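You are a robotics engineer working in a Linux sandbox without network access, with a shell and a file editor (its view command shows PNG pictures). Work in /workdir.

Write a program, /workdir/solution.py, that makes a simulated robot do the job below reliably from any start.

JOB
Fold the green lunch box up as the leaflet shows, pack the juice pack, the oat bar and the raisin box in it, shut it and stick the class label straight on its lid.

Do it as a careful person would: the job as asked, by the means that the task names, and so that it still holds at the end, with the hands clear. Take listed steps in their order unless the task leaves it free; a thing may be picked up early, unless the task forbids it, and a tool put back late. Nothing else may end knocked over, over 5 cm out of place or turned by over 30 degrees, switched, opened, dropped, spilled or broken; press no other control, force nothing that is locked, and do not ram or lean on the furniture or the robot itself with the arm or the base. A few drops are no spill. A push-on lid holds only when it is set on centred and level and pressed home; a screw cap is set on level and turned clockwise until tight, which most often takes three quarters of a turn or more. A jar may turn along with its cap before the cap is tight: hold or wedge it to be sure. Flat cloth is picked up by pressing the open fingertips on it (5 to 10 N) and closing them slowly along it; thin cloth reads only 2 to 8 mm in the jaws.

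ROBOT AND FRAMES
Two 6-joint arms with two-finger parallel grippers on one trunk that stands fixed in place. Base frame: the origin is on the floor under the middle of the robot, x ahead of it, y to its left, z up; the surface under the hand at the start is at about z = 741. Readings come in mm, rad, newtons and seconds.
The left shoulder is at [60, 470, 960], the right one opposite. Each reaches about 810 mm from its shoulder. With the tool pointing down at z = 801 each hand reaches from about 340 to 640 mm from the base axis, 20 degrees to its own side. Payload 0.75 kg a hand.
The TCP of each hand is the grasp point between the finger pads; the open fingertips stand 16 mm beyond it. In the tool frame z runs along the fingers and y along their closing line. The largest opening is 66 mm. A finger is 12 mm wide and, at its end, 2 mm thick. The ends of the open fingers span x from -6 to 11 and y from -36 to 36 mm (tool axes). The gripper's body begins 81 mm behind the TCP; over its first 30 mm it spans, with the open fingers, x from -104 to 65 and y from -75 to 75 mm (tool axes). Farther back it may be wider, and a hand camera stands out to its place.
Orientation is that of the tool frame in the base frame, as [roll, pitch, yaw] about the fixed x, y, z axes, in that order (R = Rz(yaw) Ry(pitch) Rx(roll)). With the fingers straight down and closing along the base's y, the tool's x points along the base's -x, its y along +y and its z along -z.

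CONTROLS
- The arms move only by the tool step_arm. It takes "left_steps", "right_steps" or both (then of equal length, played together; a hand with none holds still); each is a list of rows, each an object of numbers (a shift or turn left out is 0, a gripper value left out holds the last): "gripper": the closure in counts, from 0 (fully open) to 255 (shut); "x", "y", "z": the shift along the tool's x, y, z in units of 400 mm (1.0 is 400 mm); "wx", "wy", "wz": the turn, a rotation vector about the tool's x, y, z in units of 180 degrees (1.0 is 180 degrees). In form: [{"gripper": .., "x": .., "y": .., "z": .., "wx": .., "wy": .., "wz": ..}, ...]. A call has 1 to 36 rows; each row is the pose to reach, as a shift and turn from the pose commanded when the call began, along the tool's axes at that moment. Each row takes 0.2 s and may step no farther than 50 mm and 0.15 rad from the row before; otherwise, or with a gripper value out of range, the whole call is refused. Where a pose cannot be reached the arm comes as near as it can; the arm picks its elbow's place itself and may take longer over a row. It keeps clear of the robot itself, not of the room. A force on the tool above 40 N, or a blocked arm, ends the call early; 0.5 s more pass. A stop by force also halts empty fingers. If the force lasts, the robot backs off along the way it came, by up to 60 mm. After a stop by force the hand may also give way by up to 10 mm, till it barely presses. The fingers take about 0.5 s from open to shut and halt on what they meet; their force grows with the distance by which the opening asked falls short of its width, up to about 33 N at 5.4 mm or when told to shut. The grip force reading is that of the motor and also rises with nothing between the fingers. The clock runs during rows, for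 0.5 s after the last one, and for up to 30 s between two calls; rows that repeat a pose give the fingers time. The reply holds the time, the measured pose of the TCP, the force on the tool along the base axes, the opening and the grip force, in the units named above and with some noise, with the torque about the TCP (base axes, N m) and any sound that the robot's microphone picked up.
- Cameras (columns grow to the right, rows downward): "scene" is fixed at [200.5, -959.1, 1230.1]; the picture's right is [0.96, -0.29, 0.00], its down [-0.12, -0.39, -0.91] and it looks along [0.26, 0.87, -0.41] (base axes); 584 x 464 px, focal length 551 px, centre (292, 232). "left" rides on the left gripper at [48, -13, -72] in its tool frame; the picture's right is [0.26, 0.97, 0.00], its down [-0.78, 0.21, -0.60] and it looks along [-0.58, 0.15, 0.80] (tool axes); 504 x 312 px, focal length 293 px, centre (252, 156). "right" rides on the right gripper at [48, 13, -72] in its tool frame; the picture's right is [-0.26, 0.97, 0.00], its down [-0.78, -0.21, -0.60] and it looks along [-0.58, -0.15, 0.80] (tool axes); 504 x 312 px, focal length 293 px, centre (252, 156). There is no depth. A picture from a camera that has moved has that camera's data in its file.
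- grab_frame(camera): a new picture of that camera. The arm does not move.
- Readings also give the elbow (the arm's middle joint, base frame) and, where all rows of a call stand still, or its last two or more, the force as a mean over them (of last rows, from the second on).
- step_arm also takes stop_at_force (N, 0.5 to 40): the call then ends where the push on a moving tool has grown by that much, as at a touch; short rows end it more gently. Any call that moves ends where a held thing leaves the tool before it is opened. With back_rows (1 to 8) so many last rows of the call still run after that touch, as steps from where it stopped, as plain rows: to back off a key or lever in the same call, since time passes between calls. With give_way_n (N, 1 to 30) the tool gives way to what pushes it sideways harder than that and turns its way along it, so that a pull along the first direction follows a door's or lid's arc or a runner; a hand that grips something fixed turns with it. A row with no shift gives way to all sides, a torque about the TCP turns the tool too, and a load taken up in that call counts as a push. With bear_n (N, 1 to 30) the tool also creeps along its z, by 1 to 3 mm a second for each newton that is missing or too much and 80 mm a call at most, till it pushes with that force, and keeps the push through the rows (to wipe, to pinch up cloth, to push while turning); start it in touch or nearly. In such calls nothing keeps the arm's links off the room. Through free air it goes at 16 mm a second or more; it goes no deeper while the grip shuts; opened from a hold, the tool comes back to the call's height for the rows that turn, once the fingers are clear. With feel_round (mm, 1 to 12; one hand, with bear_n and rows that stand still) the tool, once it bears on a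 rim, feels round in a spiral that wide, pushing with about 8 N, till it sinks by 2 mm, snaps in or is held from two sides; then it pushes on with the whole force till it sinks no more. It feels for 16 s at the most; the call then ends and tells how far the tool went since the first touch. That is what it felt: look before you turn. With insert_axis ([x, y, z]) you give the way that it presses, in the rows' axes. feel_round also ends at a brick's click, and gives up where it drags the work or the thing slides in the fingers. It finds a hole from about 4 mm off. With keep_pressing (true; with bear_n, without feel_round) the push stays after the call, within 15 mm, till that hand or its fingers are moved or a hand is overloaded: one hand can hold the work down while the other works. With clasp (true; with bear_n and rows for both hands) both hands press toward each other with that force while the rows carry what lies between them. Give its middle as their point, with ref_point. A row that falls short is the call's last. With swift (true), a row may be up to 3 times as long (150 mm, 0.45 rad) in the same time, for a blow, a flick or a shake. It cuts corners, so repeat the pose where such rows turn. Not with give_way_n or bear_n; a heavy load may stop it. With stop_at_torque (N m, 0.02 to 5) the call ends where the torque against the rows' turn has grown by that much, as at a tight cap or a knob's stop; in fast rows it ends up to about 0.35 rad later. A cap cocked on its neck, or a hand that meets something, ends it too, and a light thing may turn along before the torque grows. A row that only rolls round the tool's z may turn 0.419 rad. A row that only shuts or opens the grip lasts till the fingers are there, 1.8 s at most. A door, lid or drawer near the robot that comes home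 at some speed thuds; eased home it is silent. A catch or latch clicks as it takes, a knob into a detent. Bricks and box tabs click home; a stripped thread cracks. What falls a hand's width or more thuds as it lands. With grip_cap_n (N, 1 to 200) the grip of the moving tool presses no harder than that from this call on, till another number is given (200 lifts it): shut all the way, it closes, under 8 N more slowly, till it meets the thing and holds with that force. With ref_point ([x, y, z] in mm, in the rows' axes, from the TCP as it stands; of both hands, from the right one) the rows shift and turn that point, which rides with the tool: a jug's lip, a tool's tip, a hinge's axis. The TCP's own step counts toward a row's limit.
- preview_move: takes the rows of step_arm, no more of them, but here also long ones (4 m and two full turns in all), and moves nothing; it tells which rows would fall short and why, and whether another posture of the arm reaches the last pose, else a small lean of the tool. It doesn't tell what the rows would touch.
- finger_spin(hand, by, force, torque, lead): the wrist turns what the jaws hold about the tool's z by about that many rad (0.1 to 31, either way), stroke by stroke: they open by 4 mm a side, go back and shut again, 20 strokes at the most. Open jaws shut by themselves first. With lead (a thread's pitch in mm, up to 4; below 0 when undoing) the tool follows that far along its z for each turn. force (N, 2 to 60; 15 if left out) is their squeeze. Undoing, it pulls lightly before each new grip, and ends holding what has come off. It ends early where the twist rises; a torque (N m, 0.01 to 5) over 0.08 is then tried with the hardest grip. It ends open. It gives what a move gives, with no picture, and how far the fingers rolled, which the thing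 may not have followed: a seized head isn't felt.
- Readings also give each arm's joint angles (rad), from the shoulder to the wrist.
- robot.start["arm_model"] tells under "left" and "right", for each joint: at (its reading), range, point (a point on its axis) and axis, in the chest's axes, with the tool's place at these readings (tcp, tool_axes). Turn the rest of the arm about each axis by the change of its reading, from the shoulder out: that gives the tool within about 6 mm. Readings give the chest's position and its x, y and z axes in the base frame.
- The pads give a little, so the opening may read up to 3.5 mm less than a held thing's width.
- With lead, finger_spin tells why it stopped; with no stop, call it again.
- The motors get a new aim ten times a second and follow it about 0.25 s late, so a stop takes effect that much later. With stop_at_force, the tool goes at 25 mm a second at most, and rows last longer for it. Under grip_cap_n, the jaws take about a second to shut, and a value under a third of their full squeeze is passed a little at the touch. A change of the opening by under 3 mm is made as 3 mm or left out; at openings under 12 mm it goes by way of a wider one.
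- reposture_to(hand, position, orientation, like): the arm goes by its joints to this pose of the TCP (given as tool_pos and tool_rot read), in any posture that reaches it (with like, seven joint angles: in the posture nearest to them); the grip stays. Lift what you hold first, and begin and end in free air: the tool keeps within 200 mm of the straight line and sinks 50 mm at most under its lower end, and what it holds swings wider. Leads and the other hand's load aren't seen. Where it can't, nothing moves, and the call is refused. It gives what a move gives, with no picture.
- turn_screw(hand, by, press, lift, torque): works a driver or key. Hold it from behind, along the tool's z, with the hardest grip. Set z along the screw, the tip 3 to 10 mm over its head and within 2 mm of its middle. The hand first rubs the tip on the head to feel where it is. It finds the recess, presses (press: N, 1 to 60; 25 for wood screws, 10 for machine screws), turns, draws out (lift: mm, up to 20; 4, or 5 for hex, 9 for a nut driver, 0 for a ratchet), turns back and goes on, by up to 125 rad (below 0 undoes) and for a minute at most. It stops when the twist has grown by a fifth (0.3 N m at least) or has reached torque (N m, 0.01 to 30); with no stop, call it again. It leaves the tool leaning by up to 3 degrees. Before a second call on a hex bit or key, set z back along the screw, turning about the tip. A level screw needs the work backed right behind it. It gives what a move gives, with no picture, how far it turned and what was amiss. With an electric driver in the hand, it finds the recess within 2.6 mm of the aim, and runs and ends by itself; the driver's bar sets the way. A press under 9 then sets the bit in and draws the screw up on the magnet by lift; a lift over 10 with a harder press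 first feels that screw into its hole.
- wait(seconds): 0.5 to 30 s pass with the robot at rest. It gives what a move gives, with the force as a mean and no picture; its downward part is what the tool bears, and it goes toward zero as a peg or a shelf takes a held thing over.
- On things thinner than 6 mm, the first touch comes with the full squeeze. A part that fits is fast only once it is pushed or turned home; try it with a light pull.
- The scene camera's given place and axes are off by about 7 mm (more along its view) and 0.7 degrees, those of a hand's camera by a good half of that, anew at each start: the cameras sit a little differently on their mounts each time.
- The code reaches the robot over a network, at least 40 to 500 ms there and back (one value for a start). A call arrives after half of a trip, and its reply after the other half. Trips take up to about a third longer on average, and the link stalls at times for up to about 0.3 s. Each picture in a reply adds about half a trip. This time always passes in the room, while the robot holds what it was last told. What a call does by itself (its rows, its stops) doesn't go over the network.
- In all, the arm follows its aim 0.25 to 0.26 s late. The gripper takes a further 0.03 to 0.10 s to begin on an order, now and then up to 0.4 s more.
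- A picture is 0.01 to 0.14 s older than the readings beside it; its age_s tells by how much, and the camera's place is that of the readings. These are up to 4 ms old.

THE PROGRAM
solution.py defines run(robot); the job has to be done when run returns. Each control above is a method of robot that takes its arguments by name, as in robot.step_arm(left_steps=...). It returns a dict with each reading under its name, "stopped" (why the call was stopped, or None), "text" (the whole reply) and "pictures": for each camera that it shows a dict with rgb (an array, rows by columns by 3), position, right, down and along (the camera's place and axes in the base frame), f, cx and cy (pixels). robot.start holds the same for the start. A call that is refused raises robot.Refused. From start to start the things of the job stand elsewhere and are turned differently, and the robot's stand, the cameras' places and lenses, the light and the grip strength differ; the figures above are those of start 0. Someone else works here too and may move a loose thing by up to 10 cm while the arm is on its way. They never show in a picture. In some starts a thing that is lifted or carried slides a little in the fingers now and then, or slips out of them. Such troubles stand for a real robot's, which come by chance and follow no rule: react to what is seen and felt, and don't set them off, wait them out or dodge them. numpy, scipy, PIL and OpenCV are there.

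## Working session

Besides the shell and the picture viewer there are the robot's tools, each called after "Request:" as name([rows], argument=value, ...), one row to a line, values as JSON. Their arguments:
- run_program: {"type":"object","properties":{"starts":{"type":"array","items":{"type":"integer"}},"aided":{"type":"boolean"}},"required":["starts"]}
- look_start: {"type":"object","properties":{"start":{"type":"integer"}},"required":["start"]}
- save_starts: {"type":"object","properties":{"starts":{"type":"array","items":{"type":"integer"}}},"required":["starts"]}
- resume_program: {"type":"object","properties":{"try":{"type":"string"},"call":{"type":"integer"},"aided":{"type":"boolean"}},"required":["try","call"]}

Start 0 reads:
t: 0.0
left_tool_pos: [285.4, -27.6, 948.1]
left_tool_rot: [3.126, -0.01, 3.136]
left_contact_force: [-0.3, 1.0, -0.2]
left_torque: [0.02, 0.02, 0.0]
left_gripper_width: 66.1
left_gripper_force: 0.0
left_joint angles: [1.145, 0.763, 0.0, 0.768, 0.003, 1.63, 1.138]
left_elbow: [164.0, 242.0, 1136.0]
right_tool_pos: [307.5, -388.6, 1004.8]
right_tool_rot: [-3.136, -0.012, -3.14]
right_contact_force: [0.4, 0.4, -0.2]
right_torque: [0.02, 0.01, 0.01]
right_gripper_width: 66.1
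right_gripper_force: 0.0
right_joint angles: [0.318, -0.295, 0.0, 2.068, -0.002, 1.384, 0.316]
right_elbow: [30.9, -480.0, 1263.9]
chest position: [0.1, -0.0, 960.2]
chest axes: [[1.0, 0.0, 0.0], [0.0, 1.0, 0.0], [0.0, 0.0, 1.0]]
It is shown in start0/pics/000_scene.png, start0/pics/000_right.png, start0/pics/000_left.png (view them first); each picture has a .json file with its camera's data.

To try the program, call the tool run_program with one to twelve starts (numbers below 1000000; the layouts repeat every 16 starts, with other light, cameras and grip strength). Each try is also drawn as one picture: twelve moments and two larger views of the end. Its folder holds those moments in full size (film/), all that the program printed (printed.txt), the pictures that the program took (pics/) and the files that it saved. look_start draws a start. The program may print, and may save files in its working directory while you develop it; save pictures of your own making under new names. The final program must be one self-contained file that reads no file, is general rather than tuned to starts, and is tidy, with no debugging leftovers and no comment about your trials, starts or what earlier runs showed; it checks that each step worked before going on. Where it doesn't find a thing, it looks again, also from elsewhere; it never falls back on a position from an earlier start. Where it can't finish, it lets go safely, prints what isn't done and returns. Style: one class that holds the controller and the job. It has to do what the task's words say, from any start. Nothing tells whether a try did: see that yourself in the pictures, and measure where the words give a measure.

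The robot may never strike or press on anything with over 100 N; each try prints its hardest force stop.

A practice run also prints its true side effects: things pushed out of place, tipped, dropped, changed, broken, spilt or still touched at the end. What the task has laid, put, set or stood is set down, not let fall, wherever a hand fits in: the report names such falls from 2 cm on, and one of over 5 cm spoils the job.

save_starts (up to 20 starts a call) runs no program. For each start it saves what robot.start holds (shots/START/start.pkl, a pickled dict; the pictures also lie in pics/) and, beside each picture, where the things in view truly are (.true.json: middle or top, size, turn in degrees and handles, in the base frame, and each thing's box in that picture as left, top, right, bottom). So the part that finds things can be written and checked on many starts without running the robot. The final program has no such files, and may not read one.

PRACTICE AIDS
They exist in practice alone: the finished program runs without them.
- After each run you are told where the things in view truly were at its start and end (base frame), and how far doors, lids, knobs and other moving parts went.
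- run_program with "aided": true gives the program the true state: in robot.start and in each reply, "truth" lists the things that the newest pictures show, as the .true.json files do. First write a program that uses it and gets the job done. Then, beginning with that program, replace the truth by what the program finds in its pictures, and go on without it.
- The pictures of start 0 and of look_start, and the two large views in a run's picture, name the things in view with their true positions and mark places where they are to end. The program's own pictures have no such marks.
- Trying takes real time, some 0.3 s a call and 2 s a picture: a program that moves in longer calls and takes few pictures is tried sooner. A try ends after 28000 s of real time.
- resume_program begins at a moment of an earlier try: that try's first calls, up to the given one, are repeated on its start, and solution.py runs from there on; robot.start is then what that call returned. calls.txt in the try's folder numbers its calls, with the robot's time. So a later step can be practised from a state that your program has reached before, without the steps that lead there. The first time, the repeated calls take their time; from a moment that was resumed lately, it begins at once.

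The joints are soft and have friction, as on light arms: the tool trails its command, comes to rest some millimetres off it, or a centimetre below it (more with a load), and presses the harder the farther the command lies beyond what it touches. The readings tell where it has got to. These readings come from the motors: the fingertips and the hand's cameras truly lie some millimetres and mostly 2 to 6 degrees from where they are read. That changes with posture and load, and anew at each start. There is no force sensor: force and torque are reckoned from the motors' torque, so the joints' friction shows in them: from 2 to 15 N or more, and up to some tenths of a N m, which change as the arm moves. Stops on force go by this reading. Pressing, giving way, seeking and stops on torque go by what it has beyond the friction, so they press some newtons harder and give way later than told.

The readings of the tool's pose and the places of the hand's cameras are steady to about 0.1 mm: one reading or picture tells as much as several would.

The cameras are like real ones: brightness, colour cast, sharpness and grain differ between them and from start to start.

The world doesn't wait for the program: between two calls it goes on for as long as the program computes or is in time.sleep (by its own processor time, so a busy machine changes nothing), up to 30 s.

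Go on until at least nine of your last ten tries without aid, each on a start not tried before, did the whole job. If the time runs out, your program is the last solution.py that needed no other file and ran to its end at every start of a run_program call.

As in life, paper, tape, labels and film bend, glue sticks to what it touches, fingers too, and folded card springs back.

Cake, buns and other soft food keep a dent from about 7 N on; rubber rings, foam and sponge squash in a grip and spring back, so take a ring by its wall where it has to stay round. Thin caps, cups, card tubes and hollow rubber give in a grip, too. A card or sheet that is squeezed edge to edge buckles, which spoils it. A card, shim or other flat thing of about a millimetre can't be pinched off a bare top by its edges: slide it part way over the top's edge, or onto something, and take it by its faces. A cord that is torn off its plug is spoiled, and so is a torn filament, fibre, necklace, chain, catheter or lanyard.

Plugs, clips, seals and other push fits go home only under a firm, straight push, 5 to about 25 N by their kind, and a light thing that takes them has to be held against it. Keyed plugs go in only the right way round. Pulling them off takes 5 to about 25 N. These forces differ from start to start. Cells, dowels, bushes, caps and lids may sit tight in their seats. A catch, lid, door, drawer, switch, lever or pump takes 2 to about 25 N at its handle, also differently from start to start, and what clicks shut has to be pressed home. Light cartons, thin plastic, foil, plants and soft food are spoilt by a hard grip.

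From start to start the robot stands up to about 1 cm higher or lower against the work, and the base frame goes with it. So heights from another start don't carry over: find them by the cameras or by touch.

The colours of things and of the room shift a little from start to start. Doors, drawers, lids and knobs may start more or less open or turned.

```bash
cd /workdir; ls -laR . | head -50; cat start0/pics/*.json; nproc; free -g; python3 -V
```

```text
.:
total 16
drwxr-xr-x  4 agent agent 4096 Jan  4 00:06 .
drwxr-xr-x 22 root  root  4096 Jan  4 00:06 ..
drwxr-xr-x  2 agent agent 4096 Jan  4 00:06 pics
drwxr-xr-x  3 agent agent 4096 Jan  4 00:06 start0

./pics:
total 8
drwxr-xr-x 2 agent agent 4096 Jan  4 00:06 .
drwxr-xr-x 4 agent agent 4096 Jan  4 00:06 ..

./start0:
total 12
drwxr-xr-x 3 agent agent 4096 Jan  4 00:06 .
drwxr-xr-x 4 agent agent 4096 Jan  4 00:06 ..
drwxr-xr-x 2 agent agent 4096 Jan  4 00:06 pics

./start0/pics:
total 824
drwxr-xr-x 2 agent agent   4096 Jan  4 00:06 .
drwxr-xr-x 3 agent agent   4096 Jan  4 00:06 ..
-rw-r--r-- 1 agent agent    196 Jan  1  1970 000_left.json
-rw-r--r-- 1 agent agent 240929 Jan  1  1970 000_left.png
-rw-r--r-- 1 agent agent    197 Jan  1  1970 000_right.json
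-rw-r--r-- 1 agent agent 197360 Jan  1  1970 000_right.png
-rw-r--r-- 1 agent agent    197 Jan  1  1970 000_scene.json
-rw-r--r-- 1 agent agent 379207 Jan  1  1970 000_scene.png
{"position": [237.4, -40.9, 1021.7], "right": [-0.2506, 0.9679, 0.0174], "down": [0.7821, 0.1918, 0.5928], "along": [0.5705, 0.1622, -0.8051], "f": 292.6, "cx": 252.0, "cy": 156.0, "age_s": 0.028}{"position": [260.9, -375.8, 1078.4], "right": [0.2547, 0.967, -0.0081], "down": [0.7827, -0.2012, 0.5891], "along": [0.568, -0.1563, -0.8081], "f": 292.6, "cx": 252.0, "cy": 156.0, "age_s": 0.028}{"position": [200.5, -959.1, 1230.1], "right": [0.9575, -0.2885, 0.0], "down": [-0.1186, -0.3937, -0.9116], "along": [0.2629, 0.8728, -0.4111], "f": 551.2, "cx": 292.0, "cy": 232.0, "age_s": 0.021}2
               total        used        free      shared  buff/cache   available
Mem:               3           0           3           0           0           3
Swap:              0           0           0
Python 3.13.15
```

View /workdir/start0/pics/000_scene.png

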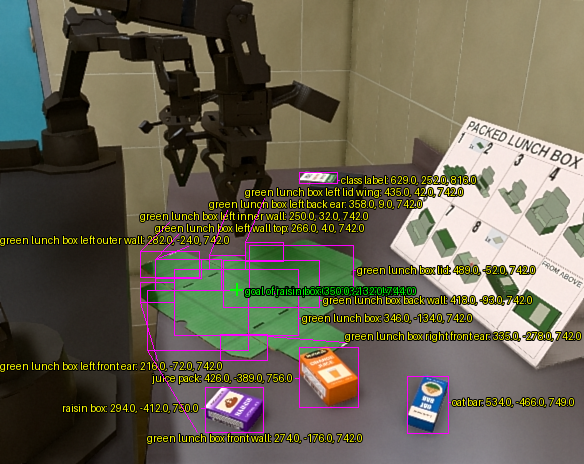

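View /workdir/start0/pics/000_right.png

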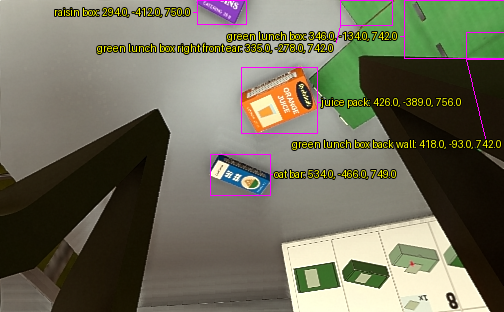

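View /workdir/start0/pics/000_left.png

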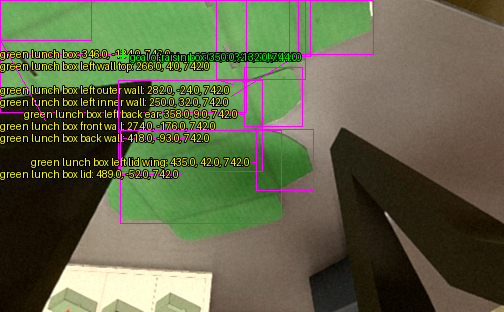

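Request:
save_starts(starts=[0,1,2,3,4,5,6,7,8,9,10,11,12,13,14,15])

```text
shots/0: start.pkl, pics/000_scene.true.json, pics/000_right.true.json, pics/000_left.true.json
shots/1: start.pkl, pics/000_scene.true.json, pics/000_right.true.json, pics/000_left.true.json
shots/2: start.pkl, pics/000_scene.true.json, pics/000_right.true.json, pics/000_left.true.json
shots/3: start.pkl, pics/000_scene.true.json, pics/000_right.true.json, pics/000_left.true.json
shots/4: start.pkl, pics/000_scene.true.json, pics/000_right.true.json, pics/000_left.true.json
shots/5: start.pkl, pics/000_scene.true.json, pics/000_right.true.json, pics/000_left.true.json
shots/6: start.pkl, pics/000_scene.true.json, pics/000_right.true.json, pics/000_left.true.json
shots/7: start.pkl, pics/000_scene.true.json, pics/000_right.true.json, pics/000_left.true.json
shots/8: start.pkl, pics/000_scene.true.json, pics/000_right.true.json, pics/000_left.true.json
shots/9: start.pkl, pics/000_scene.true.json, pics/000_right.true.json, pics/000_left.true.json
shots/10: start.pkl, pics/000_scene.true.json, pics/000_right.true.json, pics/000_left.true.json
shots/11: start.pkl, pics/000_scene.true.json, pics/000_right.true.json, pics/000_left.true.json
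shots/12: start.pkl, pics/000_scene.true.json, pics/000_right.true.json, pics/000_left.true.json
shots/13: start.pkl, pics/000_scene.true.json, pics/000_right.true.json, pics/000_left.true.json
shots/14: start.pkl, pics/000_scene.true.json, pics/000_right.true.json, pics/000_left.true.json
shots/15: start.pkl, pics/000_scene.true.json, pics/000_right.true.json, pics/000_left.true.json
```

```bash
cd /workdir; ls -R shots | head -40; cat shots/0/pics/*scene*.true.json
```

```text
shots:
0
1
10
11
12
13
14
15
2
3
4
5
6
7
8
9

shots/0:
pics
start.pkl

shots/0/pics:
000_left.json
000_left.png
000_left.true.json
000_right.json
000_right.png
000_right.true.json
000_scene.json
000_scene.png
000_scene.true.json

shots/1:
pics
start.pkl

shots/1/pics:
000_left.json
000_left.png
{"time_s": 0.0, "things": [{"name": "green lunch box", "centre": [346.0, -134.0, 742.0], "size": [196.0, 108.0, 3.0], "yaw": -60.0, "tilt": 0, "foot_top_z": [741.0, 744.0], "box": [174, 269, 298, 335]}, {"name": "juice pack", "centre": [426.0, -389.0, 756.0], "size": [45.0, 78.0, 30.0], "yaw": 12.0, "tilt": 0, "foot_top_z": [741.0, 771.0], "box": [299, 347, 358, 407]}, {"name": "green lunch box inside", "top": [350.0, -132.0, 744.0], "size": [152.0, 81.0], "yaw": -60.0}, {"name": "oat bar", "centre": [534.0, -466.0, 749.0], "size": [32.0, 84.0, 17.0], "yaw": 138.0, "tilt": 0, "foot_top_z": [741.0, 758.0], "box": [407, 376, 448, 433]}, {"name": "raisin box", "centre": [294.0, -412.0, 750.0], "size": [42.0, 60.0, 18.0], "yaw": 49.0, "tilt": 0, "foot_top_z": [741.0, 759.0], "box": [205, 387, 263, 432]}, {"name": "class label", "centre": [629.0, 252.0, 816.0], "size": [60.0, 80.0, 0.0], "yaw": -122.0, "tilt": 0, "foot_top_z": [815.0, 817.0], "box": [299, 172, 337, 183]}, {"name": "green lunch box left outer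 wall", "centre": [282.0, -24.0, 742.0], "moves": "turns", "axis": [0.87, 0.5, 0.0], "pivot": [297.0, -49.0, 742.0], "now": -0.0, "shut_open": [90.0, 0.0], "box": [155, 259, 221, 290]}, {"name": "green lunch box left wall top", "centre": [266.0, 4.0, 742.0], "moves": "turns", "axis": [0.87, 0.5, 0.0], "pivot": [268.0, 1.0, 742.0], "now": 0.0, "shut_open": [90.0, 0.0], "box": [155, 259, 201, 278]}, {"name": "green lunch box left inner wall", "centre": [250.0, 32.0, 742.0], "handles": [[240.0, 50.0, 742.0]], "moves": "turns", "axis": [0.87, 0.5, 0.0], "pivot": [265.0, 7.0, 742.0], "now": 0.0, "shut_open": [90.0, 0.0], "box": [140, 251, 199, 277]}, {"name": "green lunch box left front ear", "centre": [216.0, -72.0, 742.0], "handles": [[210.0, -54.0, 742.0]], "moves": "turns", "axis": [0.87, 0.5, 0.0], "pivot": [226.0, -94.0, 742.0], "now": -0.0, "shut_open": [90.0, 0.0], "box": [140, 282, 174, 302]}, {"name": "green lunch box left back ear", "centre": [358.0, 9.0, 742.0], "handles": [[345.0, 23.0, 742.0]], "moves": "turns", "axis": [0.87, 0.5, 0.0], "pivot": [371.0, -10.0, 742.0], "now": 0.0, "shut_open": [90.0, 0.0], "box": [209, 255, 245, 269]}, {"name": "green lunch box front wall", "centre": [274.0, -176.0, 742.0], "moves": "turns", "axis": [-0.5, 0.87, 0.0], "pivot": [299.0, -161.0, 742.0], "now": 0.0, "shut_open": [90.0, 0.0], "box": [147, 290, 248, 350]}, {"name": "green lunch box back wall", "centre": [418.0, -93.0, 742.0], "moves": "turns", "axis": [0.5, -0.87, 0.0], "pivot": [393.0, -107.0, 742.0], "now": -0.0, "shut_open": [90.0, 0.0], "box": [223, 260, 319, 307]}, {"name": "green lunch box left lid wing", "centre": [435.0, 42.0, 742.0], "handles": [[435.0, 65.0, 742.0]], "moves": "turns", "axis": [0.87, 0.5, 0.0], "pivot": [444.0, 23.0, 742.0], "now": 0.0, "shut_open":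 [90.0, 0.0], "box": [245, 242, 283, 261]}, {"name": "green lunch box right front ear", "centre": [335.0, -278.0, 742.0], "handles": [[347.0, -292.0, 742.0]], "moves": "turns", "axis": [-0.87, -0.5, 0.0], "pivot": [321.0, -258.0, 742.0], "now": -0.0, "shut_open": [90.0, 0.0], "box": [220, 334, 267, 360]}, {"name": "green lunch box lid", "centre": [489.0, -52.0, 742.0], "moves": "turns", "axis": [0.5, -0.87, 0.0], "pivot": [443.0, -78.0, 742.0], "now": -0.0, "shut_open": [90.0, 0.0], "box": [249, 245, 353, 293]}]}
```

```bash
cd /workdir; cat > /tmp/a.py <<'E'
import json,pickle,numpy as np
for s in range(16):
    d={}
    for c in ['scene','left','right']:
        for t in json.load(open(f'shots/{s}/pics/000_{c}.true.json'))['things']:
            d[t['name']]=t
    print('==',s)
    for n in ['green lunch box','juice pack','oat bar','raisin box','class label']:
        t=d.get(n)
        if t: print('  ',n,t['centre'],t['size'],t['yaw'],t['foot_top_z'])
    if s in (1,2):
        for n,t in d.items():
            t=dict(t);t.pop('box',None);print(t)
    st=pickle.load(open(f'shots/{s}/start.pkl','rb'))
    print('  ',st['left_tool_pos'],st['right_tool_pos'],st['pictures']['scene']['position'])
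st=pickle.load(open(f'shots/0/start.pkl','rb'))
for k,v in st.items():
    if k!='pictures': print(k,v)
print({k:v for k,v in st['pictures']['scene'].items() if k!='rgb'})
E
python3 /tmp/a.py
python3 -c "
from PIL import Image
W=Image.new('RGB',(584*3,464*3))
for i in range(9):
    W.paste(Image.open(f'/workdir/shots/{i}/pics/000_scene.png'),(584*(i%3),464*(i//3)))
W.save('/tmp/m.png')
"
```

```text
== 0
   green lunch box [346.0, -134.0, 742.0] [196.0, 108.0, 3.0] -60.0 [741.0, 744.0]
   juice pack [426.0, -389.0, 756.0] [45.0, 78.0, 30.0] 12.0 [741.0, 771.0]
   oat bar [534.0, -466.0, 749.0] [32.0, 84.0, 17.0] 138.0 [741.0, 758.0]
   raisin box [294.0, -412.0, 750.0] [42.0, 60.0, 18.0] 49.0 [741.0, 759.0]
   class label [629.0, 252.0, 816.0] [60.0, 80.0, 0.0] -122.0 [815.0, 817.0]
   [285.4, -27.6, 948.1] [307.5, -388.6, 1004.8] [ 200.5 -959.1 1230.1]
== 1
   green lunch box [406.0, 114.0, 748.0] [196.0, 108.0, 3.0] 100.0 [747.0, 750.0]
   juice pack [401.0, -222.0, 762.0] [45.0, 78.0, 30.0] -45.0 [747.0, 777.0]
   oat bar [571.0, -125.0, 755.0] [32.0, 84.0, 17.0] -66.0 [747.0, 764.0]
   raisin box [315.0, -150.0, 756.0] [42.0, 60.0, 18.0] -80.0 [747.0, 765.0]
   class label [277.0, 546.0, 822.0] [60.0, 80.0, 0.0] -69.0 [821.0, 822.0]
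{'name': 'green lunch box', 'centre': [406.0, 114.0, 748.0], 'size': [196.0, 108.0, 3.0], 'yaw': 100.0, 'tilt': 0, 'foot_top_z': [747.0, 750.0]}
{'name': 'juice pack', 'centre': [401.0, -222.0, 762.0], 'size': [45.0, 78.0, 30.0], 'yaw': -45.0, 'tilt': 0, 'foot_top_z': [747.0, 777.0]}
{'name': 'green lunch box inside', 'top': [402.0, 113.0, 750.0], 'size': [152.0, 81.0], 'yaw': 100.0}
{'name': 'oat bar', 'centre': [571.0, -125.0, 755.0], 'size': [32.0, 84.0, 17.0], 'yaw': -66.0, 'tilt': 0, 'foot_top_z': [747.0, 764.0]}
{'name': 'raisin box', 'centre': [315.0, -150.0, 756.0], 'size': [42.0, 60.0, 18.0], 'yaw': -80.0, 'tilt': 0, 'foot_top_z': [747.0, 765.0]}
{'name': 'class label', 'centre': [277.0, 546.0, 822.0], 'size': [60.0, 80.0, 0.0], 'yaw': -69.0, 'tilt': 0, 'foot_top_z': [821.0, 822.0]}
{'name': 'green lunch box right outer wall', 'centre': [385.0, 240.0, 748.0], 'moves': 'turns', 'axis': [0.99, 0.17, 0.0], 'pivot': [390.0, 211.0, 748.0], 'now': -0.0, 'shut_open': [90.0, 0.0]}
{'name': 'green lunch box right back ear', 'centre': [306.0, 217.0, 748.0], 'handles': [[306.0, 236.0, 748.0]], 'moves': 'turns', 'axis': [0.99, 0.17, 0.0], 'pivot': [308.0, 193.0, 748.0], 'now': 0.0, 'shut_open': [90.0, 0.0]}
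{'name': 'green lunch box right wall top', 'centre': [379.0, 271.0, 748.0], 'moves': 'turns', 'axis': [0.99, 0.17, 0.0], 'pivot': [380.0, 268.0, 748.0], 'now': 0.0, 'shut_open': [90.0, 0.0]}
{'name': 'green lunch box right inner wall', 'centre': [374.0, 303.0, 748.0], 'handles': [[371.0, 323.0, 748.0]], 'moves': 'turns', 'axis': [0.99, 0.17, 0.0], 'pivot': [379.0, 275.0, 748.0], 'now': 0.0, 'shut_open': [90.0, 0.0]}
{'name': 'green lunch box right front ear', 'centre': [467.0, 244.0, 748.0], 'handles': [[460.0, 262.0, 748.0]], 'moves': 'turns', 'axis': [0.99, 0.17, 0.0], 'pivot': [473.0, 221.0, 748.0], 'now': -0.0, 'shut_open': [90.0, 0.0]}
{'name': 'green lunch box back wall', 'centre': [324.0, 100.0, 748.0], 'moves': 'turns', 'axis': [-0.17, 0.99, 0.0], 'pivot': [353.0, 105.0, 748.0], 'now': -0.0, 'shut_open': [90.0, 0.0]}
{'name': 'green lunch box front wall', 'centre': [488.0, 128.0, 748.0], 'moves': 'turns', 'axis': [0.17, -0.99, 0.0], 'pivot': [459.0, 123.0, 748.0], 'now': 0.0, 'shut_open': [90.0, 0.0]}
{'name': 'green lunch box right lid wing', 'centre': [225.0, 193.0, 748.0], 'handles': [[211.0, 211.0, 748.0]], 'moves': 'turns', 'axis': [0.99, 0.17, 0.0], 'pivot': [231.0, 173.0, 748.0], 'now': 0.0, 'shut_open': [90.0, 0.0]}
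{'name': 'green lunch box left lid wing', 'centre': [261.0, -20.0, 748.0], 'handles': [[254.0, -42.0, 748.0]], 'moves': 'turns', 'axis': [-0.99, -0.17, 0.0], 'pivot': [260.0, 1.0, 748.0], 'now': 0.0, 'shut_open': [90.0, 0.0]}
{'name': 'green lunch box lid', 'centre': [244.0, 86.0, 748.0], 'moves': 'turns', 'axis': [-0.17, 0.99, 0.0], 'pivot': [295.0, 95.0, 748.0], 'now': -0.0, 'shut_open': [90.0, 0.0]}
   [363.6, 205.1, 1035.6] [276.9, -80.5, 1070.2] [ 519.5 -746.8 1181.5]
== 2
   green lunch box [318.0, 360.0, 744.0] [196.0, 108.0, 3.0] -15.0 [743.0, 746.0]
   juice pack [600.0, 136.0, 758.0] [45.0, 78.0, 30.0] 6.0 [743.0, 773.0]
   oat bar [619.0, 456.0, 751.0] [32.0, 84.0, 17.0] -6.0 [743.0, 760.0]
   raisin box [730.0, 334.0, 752.0] [42.0, 60.0, 18.0] 98.0 [743.0, 761.0]
   class label [176.0, 714.0, 818.0] [60.0, 80.0, 0.0] -53.0 [817.0, 818.0]
{'name': 'green lunch box', 'centre': [318.0, 360.0, 744.0], 'size': [196.0, 108.0, 3.0], 'yaw': -15.0, 'tilt': 0, 'foot_top_z': [743.0, 746.0]}
{'name': 'juice pack', 'centre': [600.0, 136.0, 758.0], 'size': [45.0, 78.0, 30.0], 'yaw': 6.0, 'tilt': 0, 'foot_top_z': [743.0, 773.0]}
{'name': 'green lunch box inside', 'top': [319.0, 364.0, 746.0], 'size': [152.0, 81.0], 'yaw': -15.0}
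{'name': 'oat bar', 'centre': [619.0, 456.0, 751.0], 'size': [32.0, 84.0, 17.0], 'yaw': -6.0, 'tilt': 0, 'foot_top_z': [743.0, 760.0]}
{'name': 'raisin box', 'centre': [730.0, 334.0, 752.0], 'size': [42.0, 60.0, 18.0], 'yaw': 98.0, 'tilt': 0, 'foot_top_z': [743.0, 761.0]}
{'name': 'class label', 'centre': [176.0, 714.0, 818.0], 'size': [60.0, 80.0, 0.0], 'yaw': -53.0, 'tilt': 0, 'foot_top_z': [817.0, 818.0]}
{'name': 'green lunch box back wall', 'centre': [340.0, 440.0, 744.0], 'moves': 'turns', 'axis': [0.97, -0.25, 0.0], 'pivot': [332.0, 412.0, 744.0], 'now': -0.0, 'shut_open': [90.0, 0.0]}
{'name': 'green lunch box lid', 'centre': [360.0, 519.0, 744.0], 'moves': 'turns', 'axis': [0.97, -0.25, 0.0], 'pivot': [347.0, 468.0, 744.0], 'now': -0.0, 'shut_open': [90.0, 0.0]}
{'name': 'green lunch box left back ear', 'centre': [224.0, 469.0, 744.0], 'handles': [[206.0, 470.0, 744.0]], 'moves': 'turns', 'axis': [0.25, 0.97, 0.0], 'pivot': [248.0, 465.0, 744.0], 'now': 0.0, 'shut_open': [90.0, 0.0]}
{'name': 'green lunch box left lid wing', 'centre': [256.0, 547.0, 744.0], 'handles': [[239.0, 563.0, 744.0]], 'moves': 'turns', 'axis': [0.25, 0.97, 0.0], 'pivot': [276.0, 539.0, 744.0], 'now': 0.0, 'shut_open': [90.0, 0.0]}
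{'name': 'green lunch box left outer wall', 'centre': [195.0, 392.0, 744.0], 'moves': 'turns', 'axis': [0.25, 0.97, 0.0], 'pivot': [223.0, 385.0, 744.0], 'now': -0.0, 'shut_open': [90.0, 0.0]}
{'name': 'green lunch box tuck flap', 'centre': [380.0, 594.0, 744.0], 'handles': [[384.0, 611.0, 744.0]], 'moves': 'turns', 'axis': [0.97, -0.25, 0.0], 'pivot': [373.0, 569.0, 744.0], 'now': -0.0, 'shut_open': [90.0, 0.0]}
{'name': 'green lunch box right back ear', 'centre': [454.0, 409.0, 744.0], 'handles': [[471.0, 400.0, 744.0]], 'moves': 'turns', 'axis': [-0.25, -0.97, 0.0], 'pivot': [431.0, 417.0, 744.0], 'now': 0.0, 'shut_open': [90.0, 0.0]}
{'name': 'green lunch box right lid wing', 'centre': [465.0, 492.0, 744.0], 'handles': [[487.0, 498.0, 744.0]], 'moves': 'turns', 'axis': [-0.25, -0.97, 0.0], 'pivot': [444.0, 495.0, 744.0], 'now': 0.0, 'shut_open': [90.0, 0.0]}
{'name': 'green lunch box left wall top', 'centre': [164.0, 400.0, 744.0], 'moves': 'turns', 'axis': [0.25, 0.97, 0.0], 'pivot': [167.0, 399.0, 744.0], 'now': 0.0, 'shut_open': [90.0, 0.0]}
{'name': 'green lunch box front wall', 'centre': [297.0, 280.0, 744.0], 'moves': 'turns', 'axis': [-0.97, 0.25, 0.0], 'pivot': [305.0, 308.0, 744.0], 'now': 0.0, 'shut_open': [90.0, 0.0]}
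   [309.9, 461.8, 1034.4] [286.7, 24.6, 987.3] [ 918.7 -313.7 1191.4]
== 3
   green lunch box [354.0, -8.0, 742.0] [196.0, 108.0, 3.0] -39.0 [740.0, 743.0]
   juice pack [376.0, -325.0, 755.0] [45.0, 78.0, 30.0] 147.0 [740.0, 770.0]
   oat bar [660.0, -250.0, 749.0] [32.0, 84.0, 17.0] 114.0 [740.0, 757.0]
   raisin box [551.0, -313.0, 749.0] [42.0, 60.0, 18.0] 36.0 [740.0, 758.0]
   class label [263.0, 395.0, 816.0] [60.0, 80.0, 0.0] -63.0 [815.0, 816.0]
   [340.4, 91.1, 971.0] [427.8, -316.4, 1017.9] [ 313.9 -849.7 1232.2]
== 4
   green lunch box [355.0, -97.0, 744.0] [196.0, 108.0, 3.0] -100.0 [743.0, 746.0]
   juice pack [627.0, -315.0, 758.0] [45.0, 78.0, 30.0] 110.0 [743.0, 773.0]
   oat bar [361.0, -508.0, 751.0] [32.0, 84.0, 17.0] -81.0 [743.0, 760.0]
   raisin box [355.0, -367.0, 752.0] [42.0, 60.0, 18.0] -63.0 [743.0, 761.0]
   class label [623.0, 246.0, 818.0] [60.0, 80.0, 0.0] -86.0 [817.0, 819.0]
   [349.7, 36.5, 988.6] [332.2, -353.3, 994.2] [ 266.8  743.4 1159.7]
== 5
   green lunch box [324.0, 430.0, 745.0] [196.0, 108.0, 3.0] -39.0 [744.0, 747.0]
   juice pack [641.0, 294.0, 759.0] [45.0, 78.0, 30.0] 80.0 [744.0, 774.0]
   oat bar [676.0, 435.0, 752.0] [32.0, 84.0, 17.0] -83.0 [744.0, 761.0]
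   raisin box [539.0, 672.0, 753.0] [42.0, 60.0, 18.0] -116.0 [744.0, 762.0]
   class label [126.0, 790.0, 819.0] [60.0, 80.0, 0.0] -24.0 [818.0, 820.0]
   [353.6, 437.5, 1039.3] [284.3, 45.7, 950.9] [ 664.8 -334.6 1194.3]
== 6
   green lunch box [297.0, 25.0, 740.0] [196.0, 108.0, 3.0] -102.0 [739.0, 742.0]
   juice pack [361.0, -265.0, 754.0] [45.0, 78.0, 30.0] -130.0 [739.0, 769.0]
   oat bar [516.0, -274.0, 747.0] [32.0, 84.0, 17.0] -173.0 [739.0, 756.0]
   raisin box [562.0, -159.0, 748.0] [42.0, 60.0, 18.0] -17.0 [739.0, 757.0]
   class label [399.0, 368.0, 814.0] [60.0, 80.0, 0.0] -76.0 [814.0, 815.0]
   [338.3, 99.3, 1043.4] [353.6, -221.2, 1073.4] [ 204.9 -817.1 1105.6]
== 7
   green lunch box [347.0, 133.0, 740.0] [196.0, 108.0, 3.0] 156.0 [738.0, 741.0]
   juice pack [551.0, -362.0, 753.0] [45.0, 78.0, 30.0] -81.0 [738.0, 768.0]
   oat bar [403.0, -161.0, 747.0] [32.0, 84.0, 17.0] -156.0 [738.0, 755.0]
   raisin box [657.0, -235.0, 747.0] [42.0, 60.0, 18.0] -66.0 [738.0, 756.0]
   class label [281.0, 350.0, 814.0] [60.0, 80.0, 0.0] -56.0 [813.0, 814.0]
   [376.2, 179.4, 1002.9] [318.6, -152.2, 1062.6] [ 136.8  902.9 1140.7]
== 8
   green lunch box [309.0, 389.0, 743.0] [196.0, 108.0, 3.0] -36.0 [741.0, 744.0]
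   juice pack [539.0, 123.0, 756.0] [45.0, 78.0, 30.0] -56.0 [741.0, 771.0]
   oat bar [674.0, 371.0, 750.0] [32.0, 84.0, 17.0] -138.0 [741.0, 758.0]
   raisin box [554.0, 323.0, 750.0] [42.0, 60.0, 18.0] 130.0 [741.0, 759.0]
   class label [126.0, 695.0, 816.0] [60.0, 80.0, 0.0] -65.0 [816.0, 817.0]
   [316.6, 426.9, 1060.7] [286.6, 14.3, 947.6] [ 736.3 -430.3 1123.5]
== 9
   green lunch box [340.0, 28.0, 745.0] [196.0, 108.0, 3.0] -110.0 [744.0, 747.0]
   juice pack [376.0, -384.0, 759.0] [45.0, 78.0, 30.0] 44.0 [744.0, 774.0]
   oat bar [415.0, -233.0, 752.0] [32.0, 84.0, 17.0] 161.0 [744.0, 761.0]
   raisin box [605.0, -336.0, 753.0] [42.0, 60.0, 18.0] -137.0 [744.0, 762.0]
   class label [421.0, 343.0, 819.0] [60.0, 80.0, 0.0] -42.0 [818.0, 820.0]
   [343.9, 75.6, 979.5] [367.5, -196.8, 990.7] [  308.1 -1281.4  1354.7]
== 10
   green lunch box [195.0, 639.0, 743.0] [196.0, 108.0, 3.0] -23.0 [742.0, 745.0]
   juice pack [663.0, 507.0, 757.0] [45.0, 78.0, 30.0] -70.0 [742.0, 772.0]
   oat bar [500.0, 650.0, 750.0] [32.0, 84.0, 17.0] 118.0 [742.0, 759.0]
   raisin box [487.0, 450.0, 751.0] [42.0, 60.0, 18.0] 134.0 [742.0, 760.0]
   class label [19.0, 917.0, 817.0] [60.0, 80.0, 0.0] -7.0 [816.0, 817.0]
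   [337.3, 375.8, 1061.0] [286.8, 20.3, 948.5] [-574.7 1024.8 1296.9]
== 11
   green lunch box [377.0, -28.0, 735.0] [196.0, 108.0, 3.0] -81.0 [734.0, 737.0]
   juice pack [428.0, -304.0, 749.0] [45.0, 78.0, 30.0] -70.0 [734.0, 764.0]
   oat bar [562.0, -238.0, 742.0] [32.0, 84.0, 17.0] -161.0 [734.0, 751.0]
   raisin box [548.0, -399.0, 743.0] [42.0, 60.0, 18.0] 58.0 [734.0, 752.0]
   class label [521.0, 297.0, 809.0] [60.0, 80.0, 0.0] -50.0 [808.0, 810.0]
   [339.3, 94.4, 979.6] [364.5, -310.9, 967.5] [ 217.4  734.9 1254.4]
== 12
   green lunch box [413.0, 209.0, 737.0] [196.0, 108.0, 3.0] -55.0 [735.0, 738.0]
   juice pack [436.0, -248.0, 750.0] [45.0, 78.0, 30.0] -49.0 [735.0, 765.0]
   oat bar [576.0, -106.0, 744.0] [32.0, 84.0, 17.0] 146.0 [735.0, 752.0]
   raisin box [448.0, -85.0, 744.0] [42.0, 60.0, 18.0] 93.0 [735.0, 753.0]
   class label [435.0, 546.0, 811.0] [60.0, 80.0, 0.0] -91.0 [810.0, 811.0]
   [421.7, 290.5, 1001.9] [347.7, -53.9, 1004.0] [ 229.3 -783.8 1105.3]
== 13
   green lunch box [417.0, -10.0, 735.0] [196.0, 108.0, 3.0] 72.0 [734.0, 737.0]
   juice pack [352.0, -359.0, 749.0] [45.0, 78.0, 30.0] -95.0 [734.0, 764.0]
   oat bar [495.0, -327.0, 742.0] [32.0, 84.0, 17.0] 31.0 [734.0, 751.0]
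   raisin box [261.0, -193.0, 743.0] [42.0, 60.0, 18.0] 53.0 [734.0, 752.0]
   class label [493.0, 400.0, 809.0] [60.0, 80.0, 0.0] -64.0 [808.0, 810.0]
   [345.5, 68.7, 1005.4] [348.4, -230.2, 1068.9] [ 169.6  902.7 1066.2]
== 14
   green lunch box [506.0, 25.0, 741.0] [196.0, 108.0, 3.0] -124.0 [739.0, 742.0]
   juice pack [502.0, -405.0, 754.0] [45.0, 78.0, 30.0] -129.0 [739.0, 769.0]
   oat bar [437.0, -281.0, 748.0] [32.0, 84.0, 17.0] -66.0 [739.0, 756.0]
   raisin box [623.0, -279.0, 748.0] [42.0, 60.0, 18.0] -7.0 [739.0, 757.0]
   class label [774.0, 368.0, 814.0] [60.0, 80.0, 0.0] -118.0 [814.0, 815.0]
   [346.4, 61.7, 969.1] [373.4, -184.8, 1017.3] [ 342.4  881.6 1094.8]
== 15
   green lunch box [372.0, -6.0, 747.0] [196.0, 108.0, 3.0] 27.0 [746.0, 749.0]
   juice pack [510.0, -333.0, 761.0] [45.0, 78.0, 30.0] -176.0 [746.0, 776.0]
   oat bar [397.0, -297.0, 754.0] [32.0, 84.0, 17.0] 36.0 [746.0, 763.0]
   raisin box [298.0, -324.0, 755.0] [42.0, 60.0, 18.0] 137.0 [746.0, 764.0]
   class label [296.0, 337.0, 821.0] [60.0, 80.0, 0.0] -73.0 [821.0, 822.0]
   [282.1, 60.4, 1042.5] [354.8, -218.0, 987.5] [ 278.  -937.4 1055.5]
stopped None
text t: 0.0
left_tool_pos: [285.4, -27.6, 948.1]
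left_tool_rot: [3.126, -0.01, 3.136]
left_contact_force: [-0.3, 1.0, -0.2]
left_torque: [0.02, 0.02, 0.0]
left_gripper_width: 66.1
left_gripper_force: 0.0
left_joint angles: [1.145, 0.763, 0.0, 0.768, 0.003, 1.63, 1.138]
left_elbow: [164.0, 242.0, 1136.0]
right_tool_pos: [307.5, -388.6, 1004.8]
right_tool_rot: [-3.136, -0.012, -3.14]
right_contact_force: [0.4, 0.4, -0.2]
right_torque: [0.02, 0.01, 0.01]
right_gripper_width: 66.1
right_gripper_force: 0.0
right_joint angles: [0.318, -0.295, 0.0, 2.068, -0.002, 1.384, 0.316]
right_elbow: [30.9, -480.0, 1263.9]
chest position: [0.1, -0.0, 960.2]
chest axes: [[1.0, 0.0, 0.0], [0.0, 1.0, 0.0], [0.0, 0.0, 1.0]]
t 0.0
left_tool_pos [285.4, -27.6, 948.1]
left_tool_rot [3.126, -0.01, 3.136]
left_contact_force [-0.3, 1.0, -0.2]
left_torque [0.02, 0.02, 0.0]
left_gripper_width 66.1
left_gripper_force 0.0
left_joint angles [1.145, 0.763, 0.0, 0.768, 0.003, 1.63, 1.138]
left_elbow [164.0, 242.0, 1136.0]
right_tool_pos [307.5, -388.6, 1004.8]
right_tool_rot [-3.136, -0.012, -3.14]
right_contact_force [0.4, 0.4, -0.2]
right_torque [0.02, 0.01, 0.01]
right_gripper_width 66.1
right_gripper_force 0.0
right_joint angles [0.318, -0.295, 0.0, 2.068, -0.002, 1.384, 0.316]
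right_elbow [30.9, -480.0, 1263.9]
chest position [0.1, -0.0, 960.2]
chest axes [[1.0, 0.0, 0.0], [0.0, 1.0, 0.0], [0.0, 0.0, 1.0]]
arm_model {'left': {'at': [1.14459, 0.76306, 0.0, 0.76742, 0.00279, 1.62996, 1.13848], 'range': [[-3.05433, 3.05433], [-1.81514, 1.22173], [0.0, 0.0], [0.03491, 3.10669], [-3.05433, 3.05433], [-1.8326, 2.19911], [-3.05433, 3.05433]], 'point': [[60.0, 470.0, -48.1], [60.0, 470.0, 0.0], [60.0, 470.0, 0.0], [163.5, 242.0, 175.7], [246.1, 60.1, 183.7], [287.4, -30.9, 187.8], [286.3, -29.2, 83.0]], 'axis': [[0.0, 0.0, -1.0], [0.9106, 0.4134, 0.0], [0.0, 0.0, 0.0], [0.9106, 0.4134, 0.0], [-0.4131, 0.9098, -0.0403], [0.9106, 0.4133, -0.0028], [0.0104, -0.016, 0.9998]], 'slides': [False, False, False, False, False, False, False], 'tcp': [285.4, -27.7, -12.0], 'tool_axes': [[-0.9999, 0.0054, 0.0096], [0.0056, 0.9999, 0.016], [-0.0096, 0.016, -0.9998]]}, 'right': {'at': [0.31817, -0.29583, 0.0, 2.06752, -0.00087, 1.38335, 0.3166], 'range': [[-3.05433, 3.05433], [-1.81514, 1.22173], [0.0, 0.0], [0.03491, 3.10669], [-3.05433, 3.05433], [-1.8326, 2.19911], [-3.05433, 3.05433]], 'point': [[60.0, -470.0, -48.0], [60.0, -470.0, 0.0], [60.0, -470.0, 0.0], [31.1, -479.5, 304.3], [217.2, -418.2, 264.4], [310.3, -387.6, 244.5], [308.9, -388.1, 139.7]], 'axis': [[0.0, 0.0, 1.0], [-0.3129, 0.9498, 0.0], [0.0, 0.0, 0.0], [-0.3129, 0.9498, 0.0], [0.9307, 0.3066, -0.1995], [-0.313, 0.9497, -0.0009], [-0.0125, -0.0051, -0.9999]], 'slides': [False, False, False, False, False, False, False], 'tcp': [307.8, -388.6, 44.7], 'tool_axes': [[-0.9999, -0.0009, 0.0117], [-0.001, 1.0, -0.0051], [-0.0117, -0.0051, -0.9999]]}}
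{'position': array([ 200.5, -959.1, 1230.1]), 'right': array([ 0.9575, -0.2885,  0.    ]), 'down': array([-0.1186, -0.3937, -0.9116]), 'along': array([ 0.2629,  0.8728, -0.4111]), 'f': 551.2, 'cx': 292.0, 'cy': 232.0, 'age_s': 0.021}
```

View /tmp/m.png

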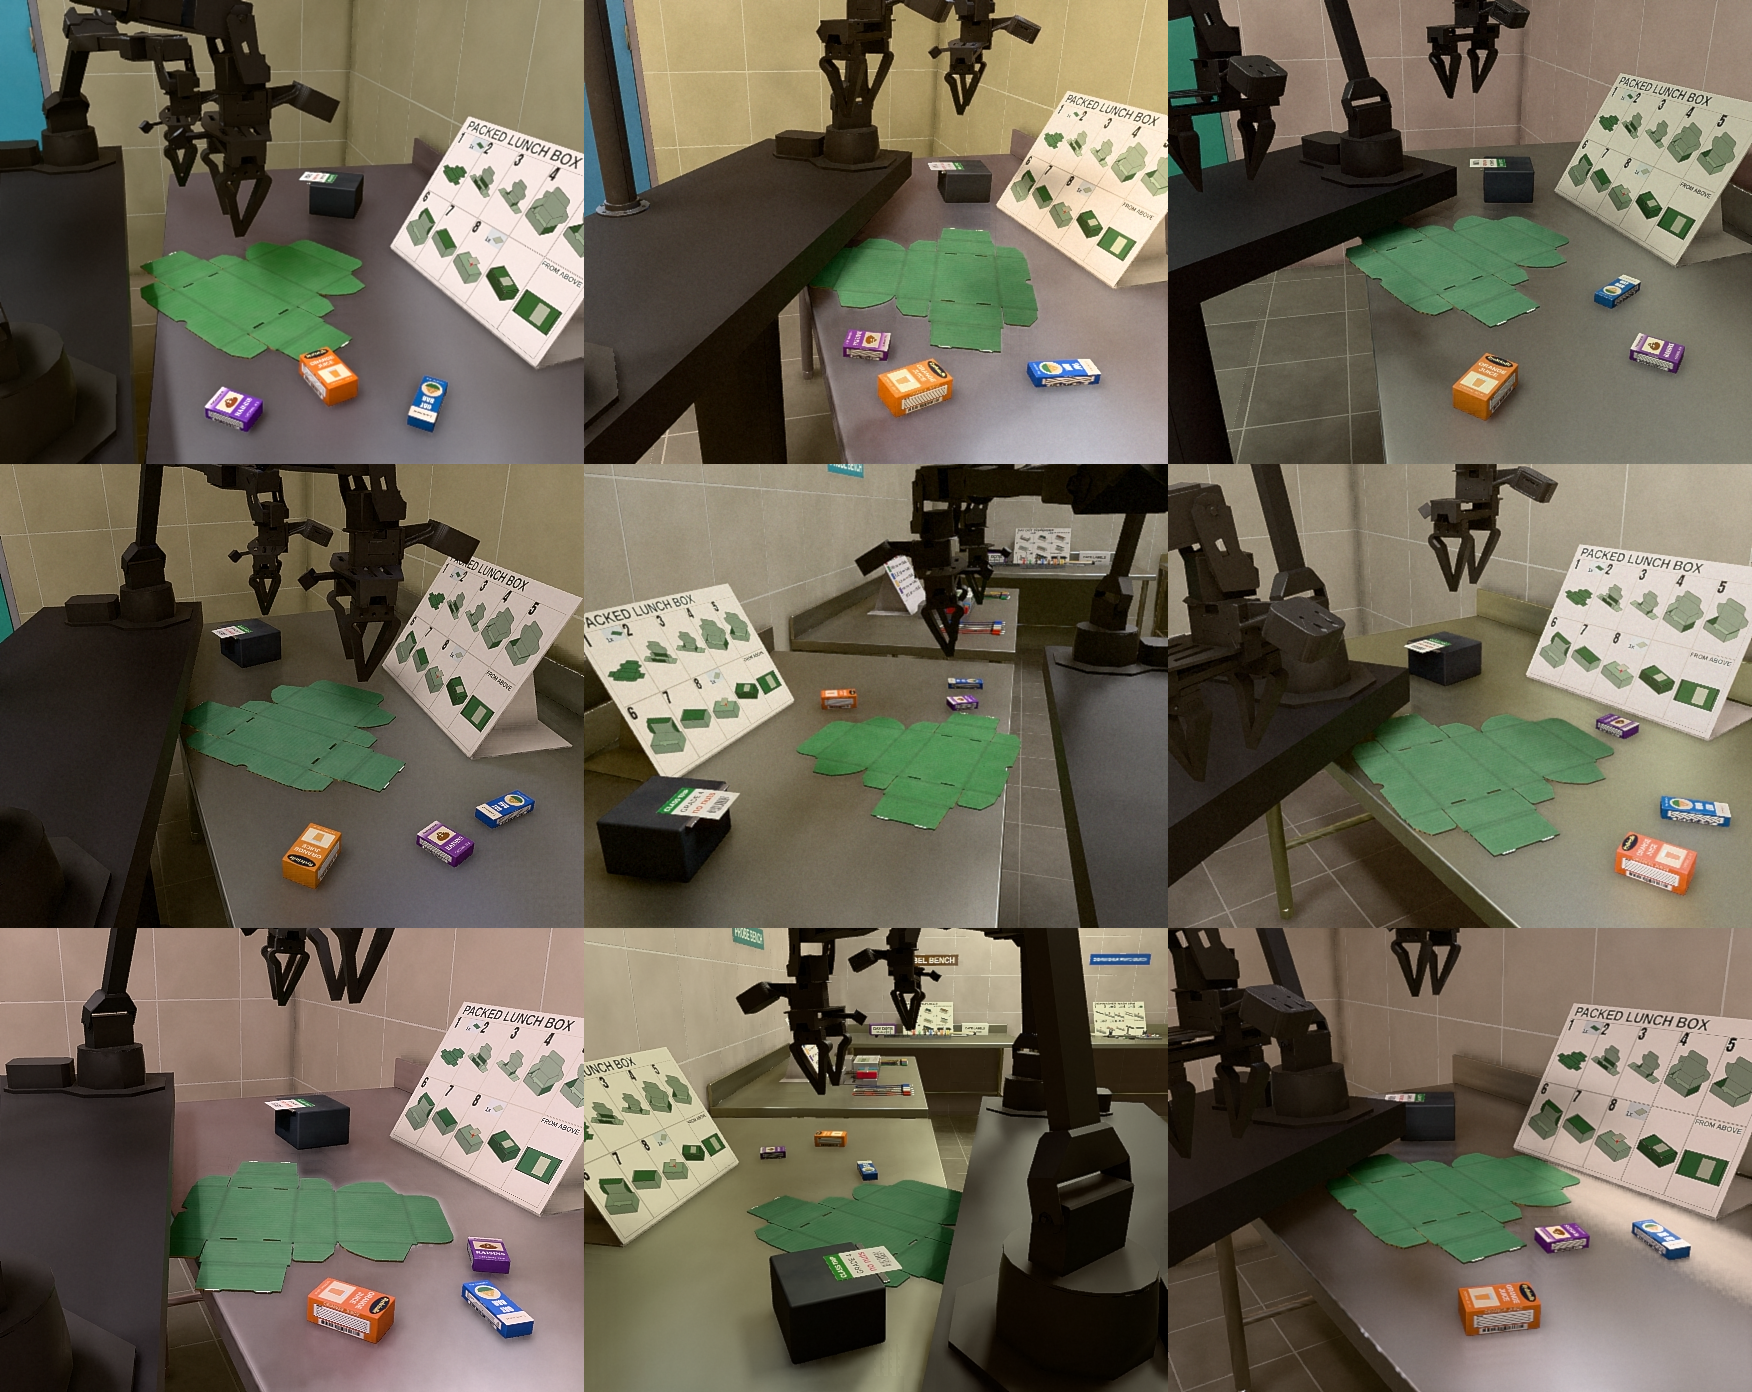

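```bash
cd /workdir; python3 -c "
from PIL import Image
W=Image.new('RGB',(584*3,464*3))
for i in range(9,16):
    j=i-9
    W.paste(Image.open(f'/workdir/shots/{i}/pics/000_scene.png'),(584*(j%3),464*(j//3)))
W.save('/tmp/m.png')
"; pip list 2>/dev/null; which gcc g++ cc
```

```text
which: no gcc in (/usr/local/sbin:/usr/local/bin:/usr/sbin:/usr/bin:/sbin:/bin)
which: no g++ in (/usr/local/sbin:/usr/local/bin:/usr/sbin:/usr/bin:/sbin:/bin)
which: no cc in (/usr/local/sbin:/usr/local/bin:/usr/sbin:/usr/bin:/sbin:/bin)
```

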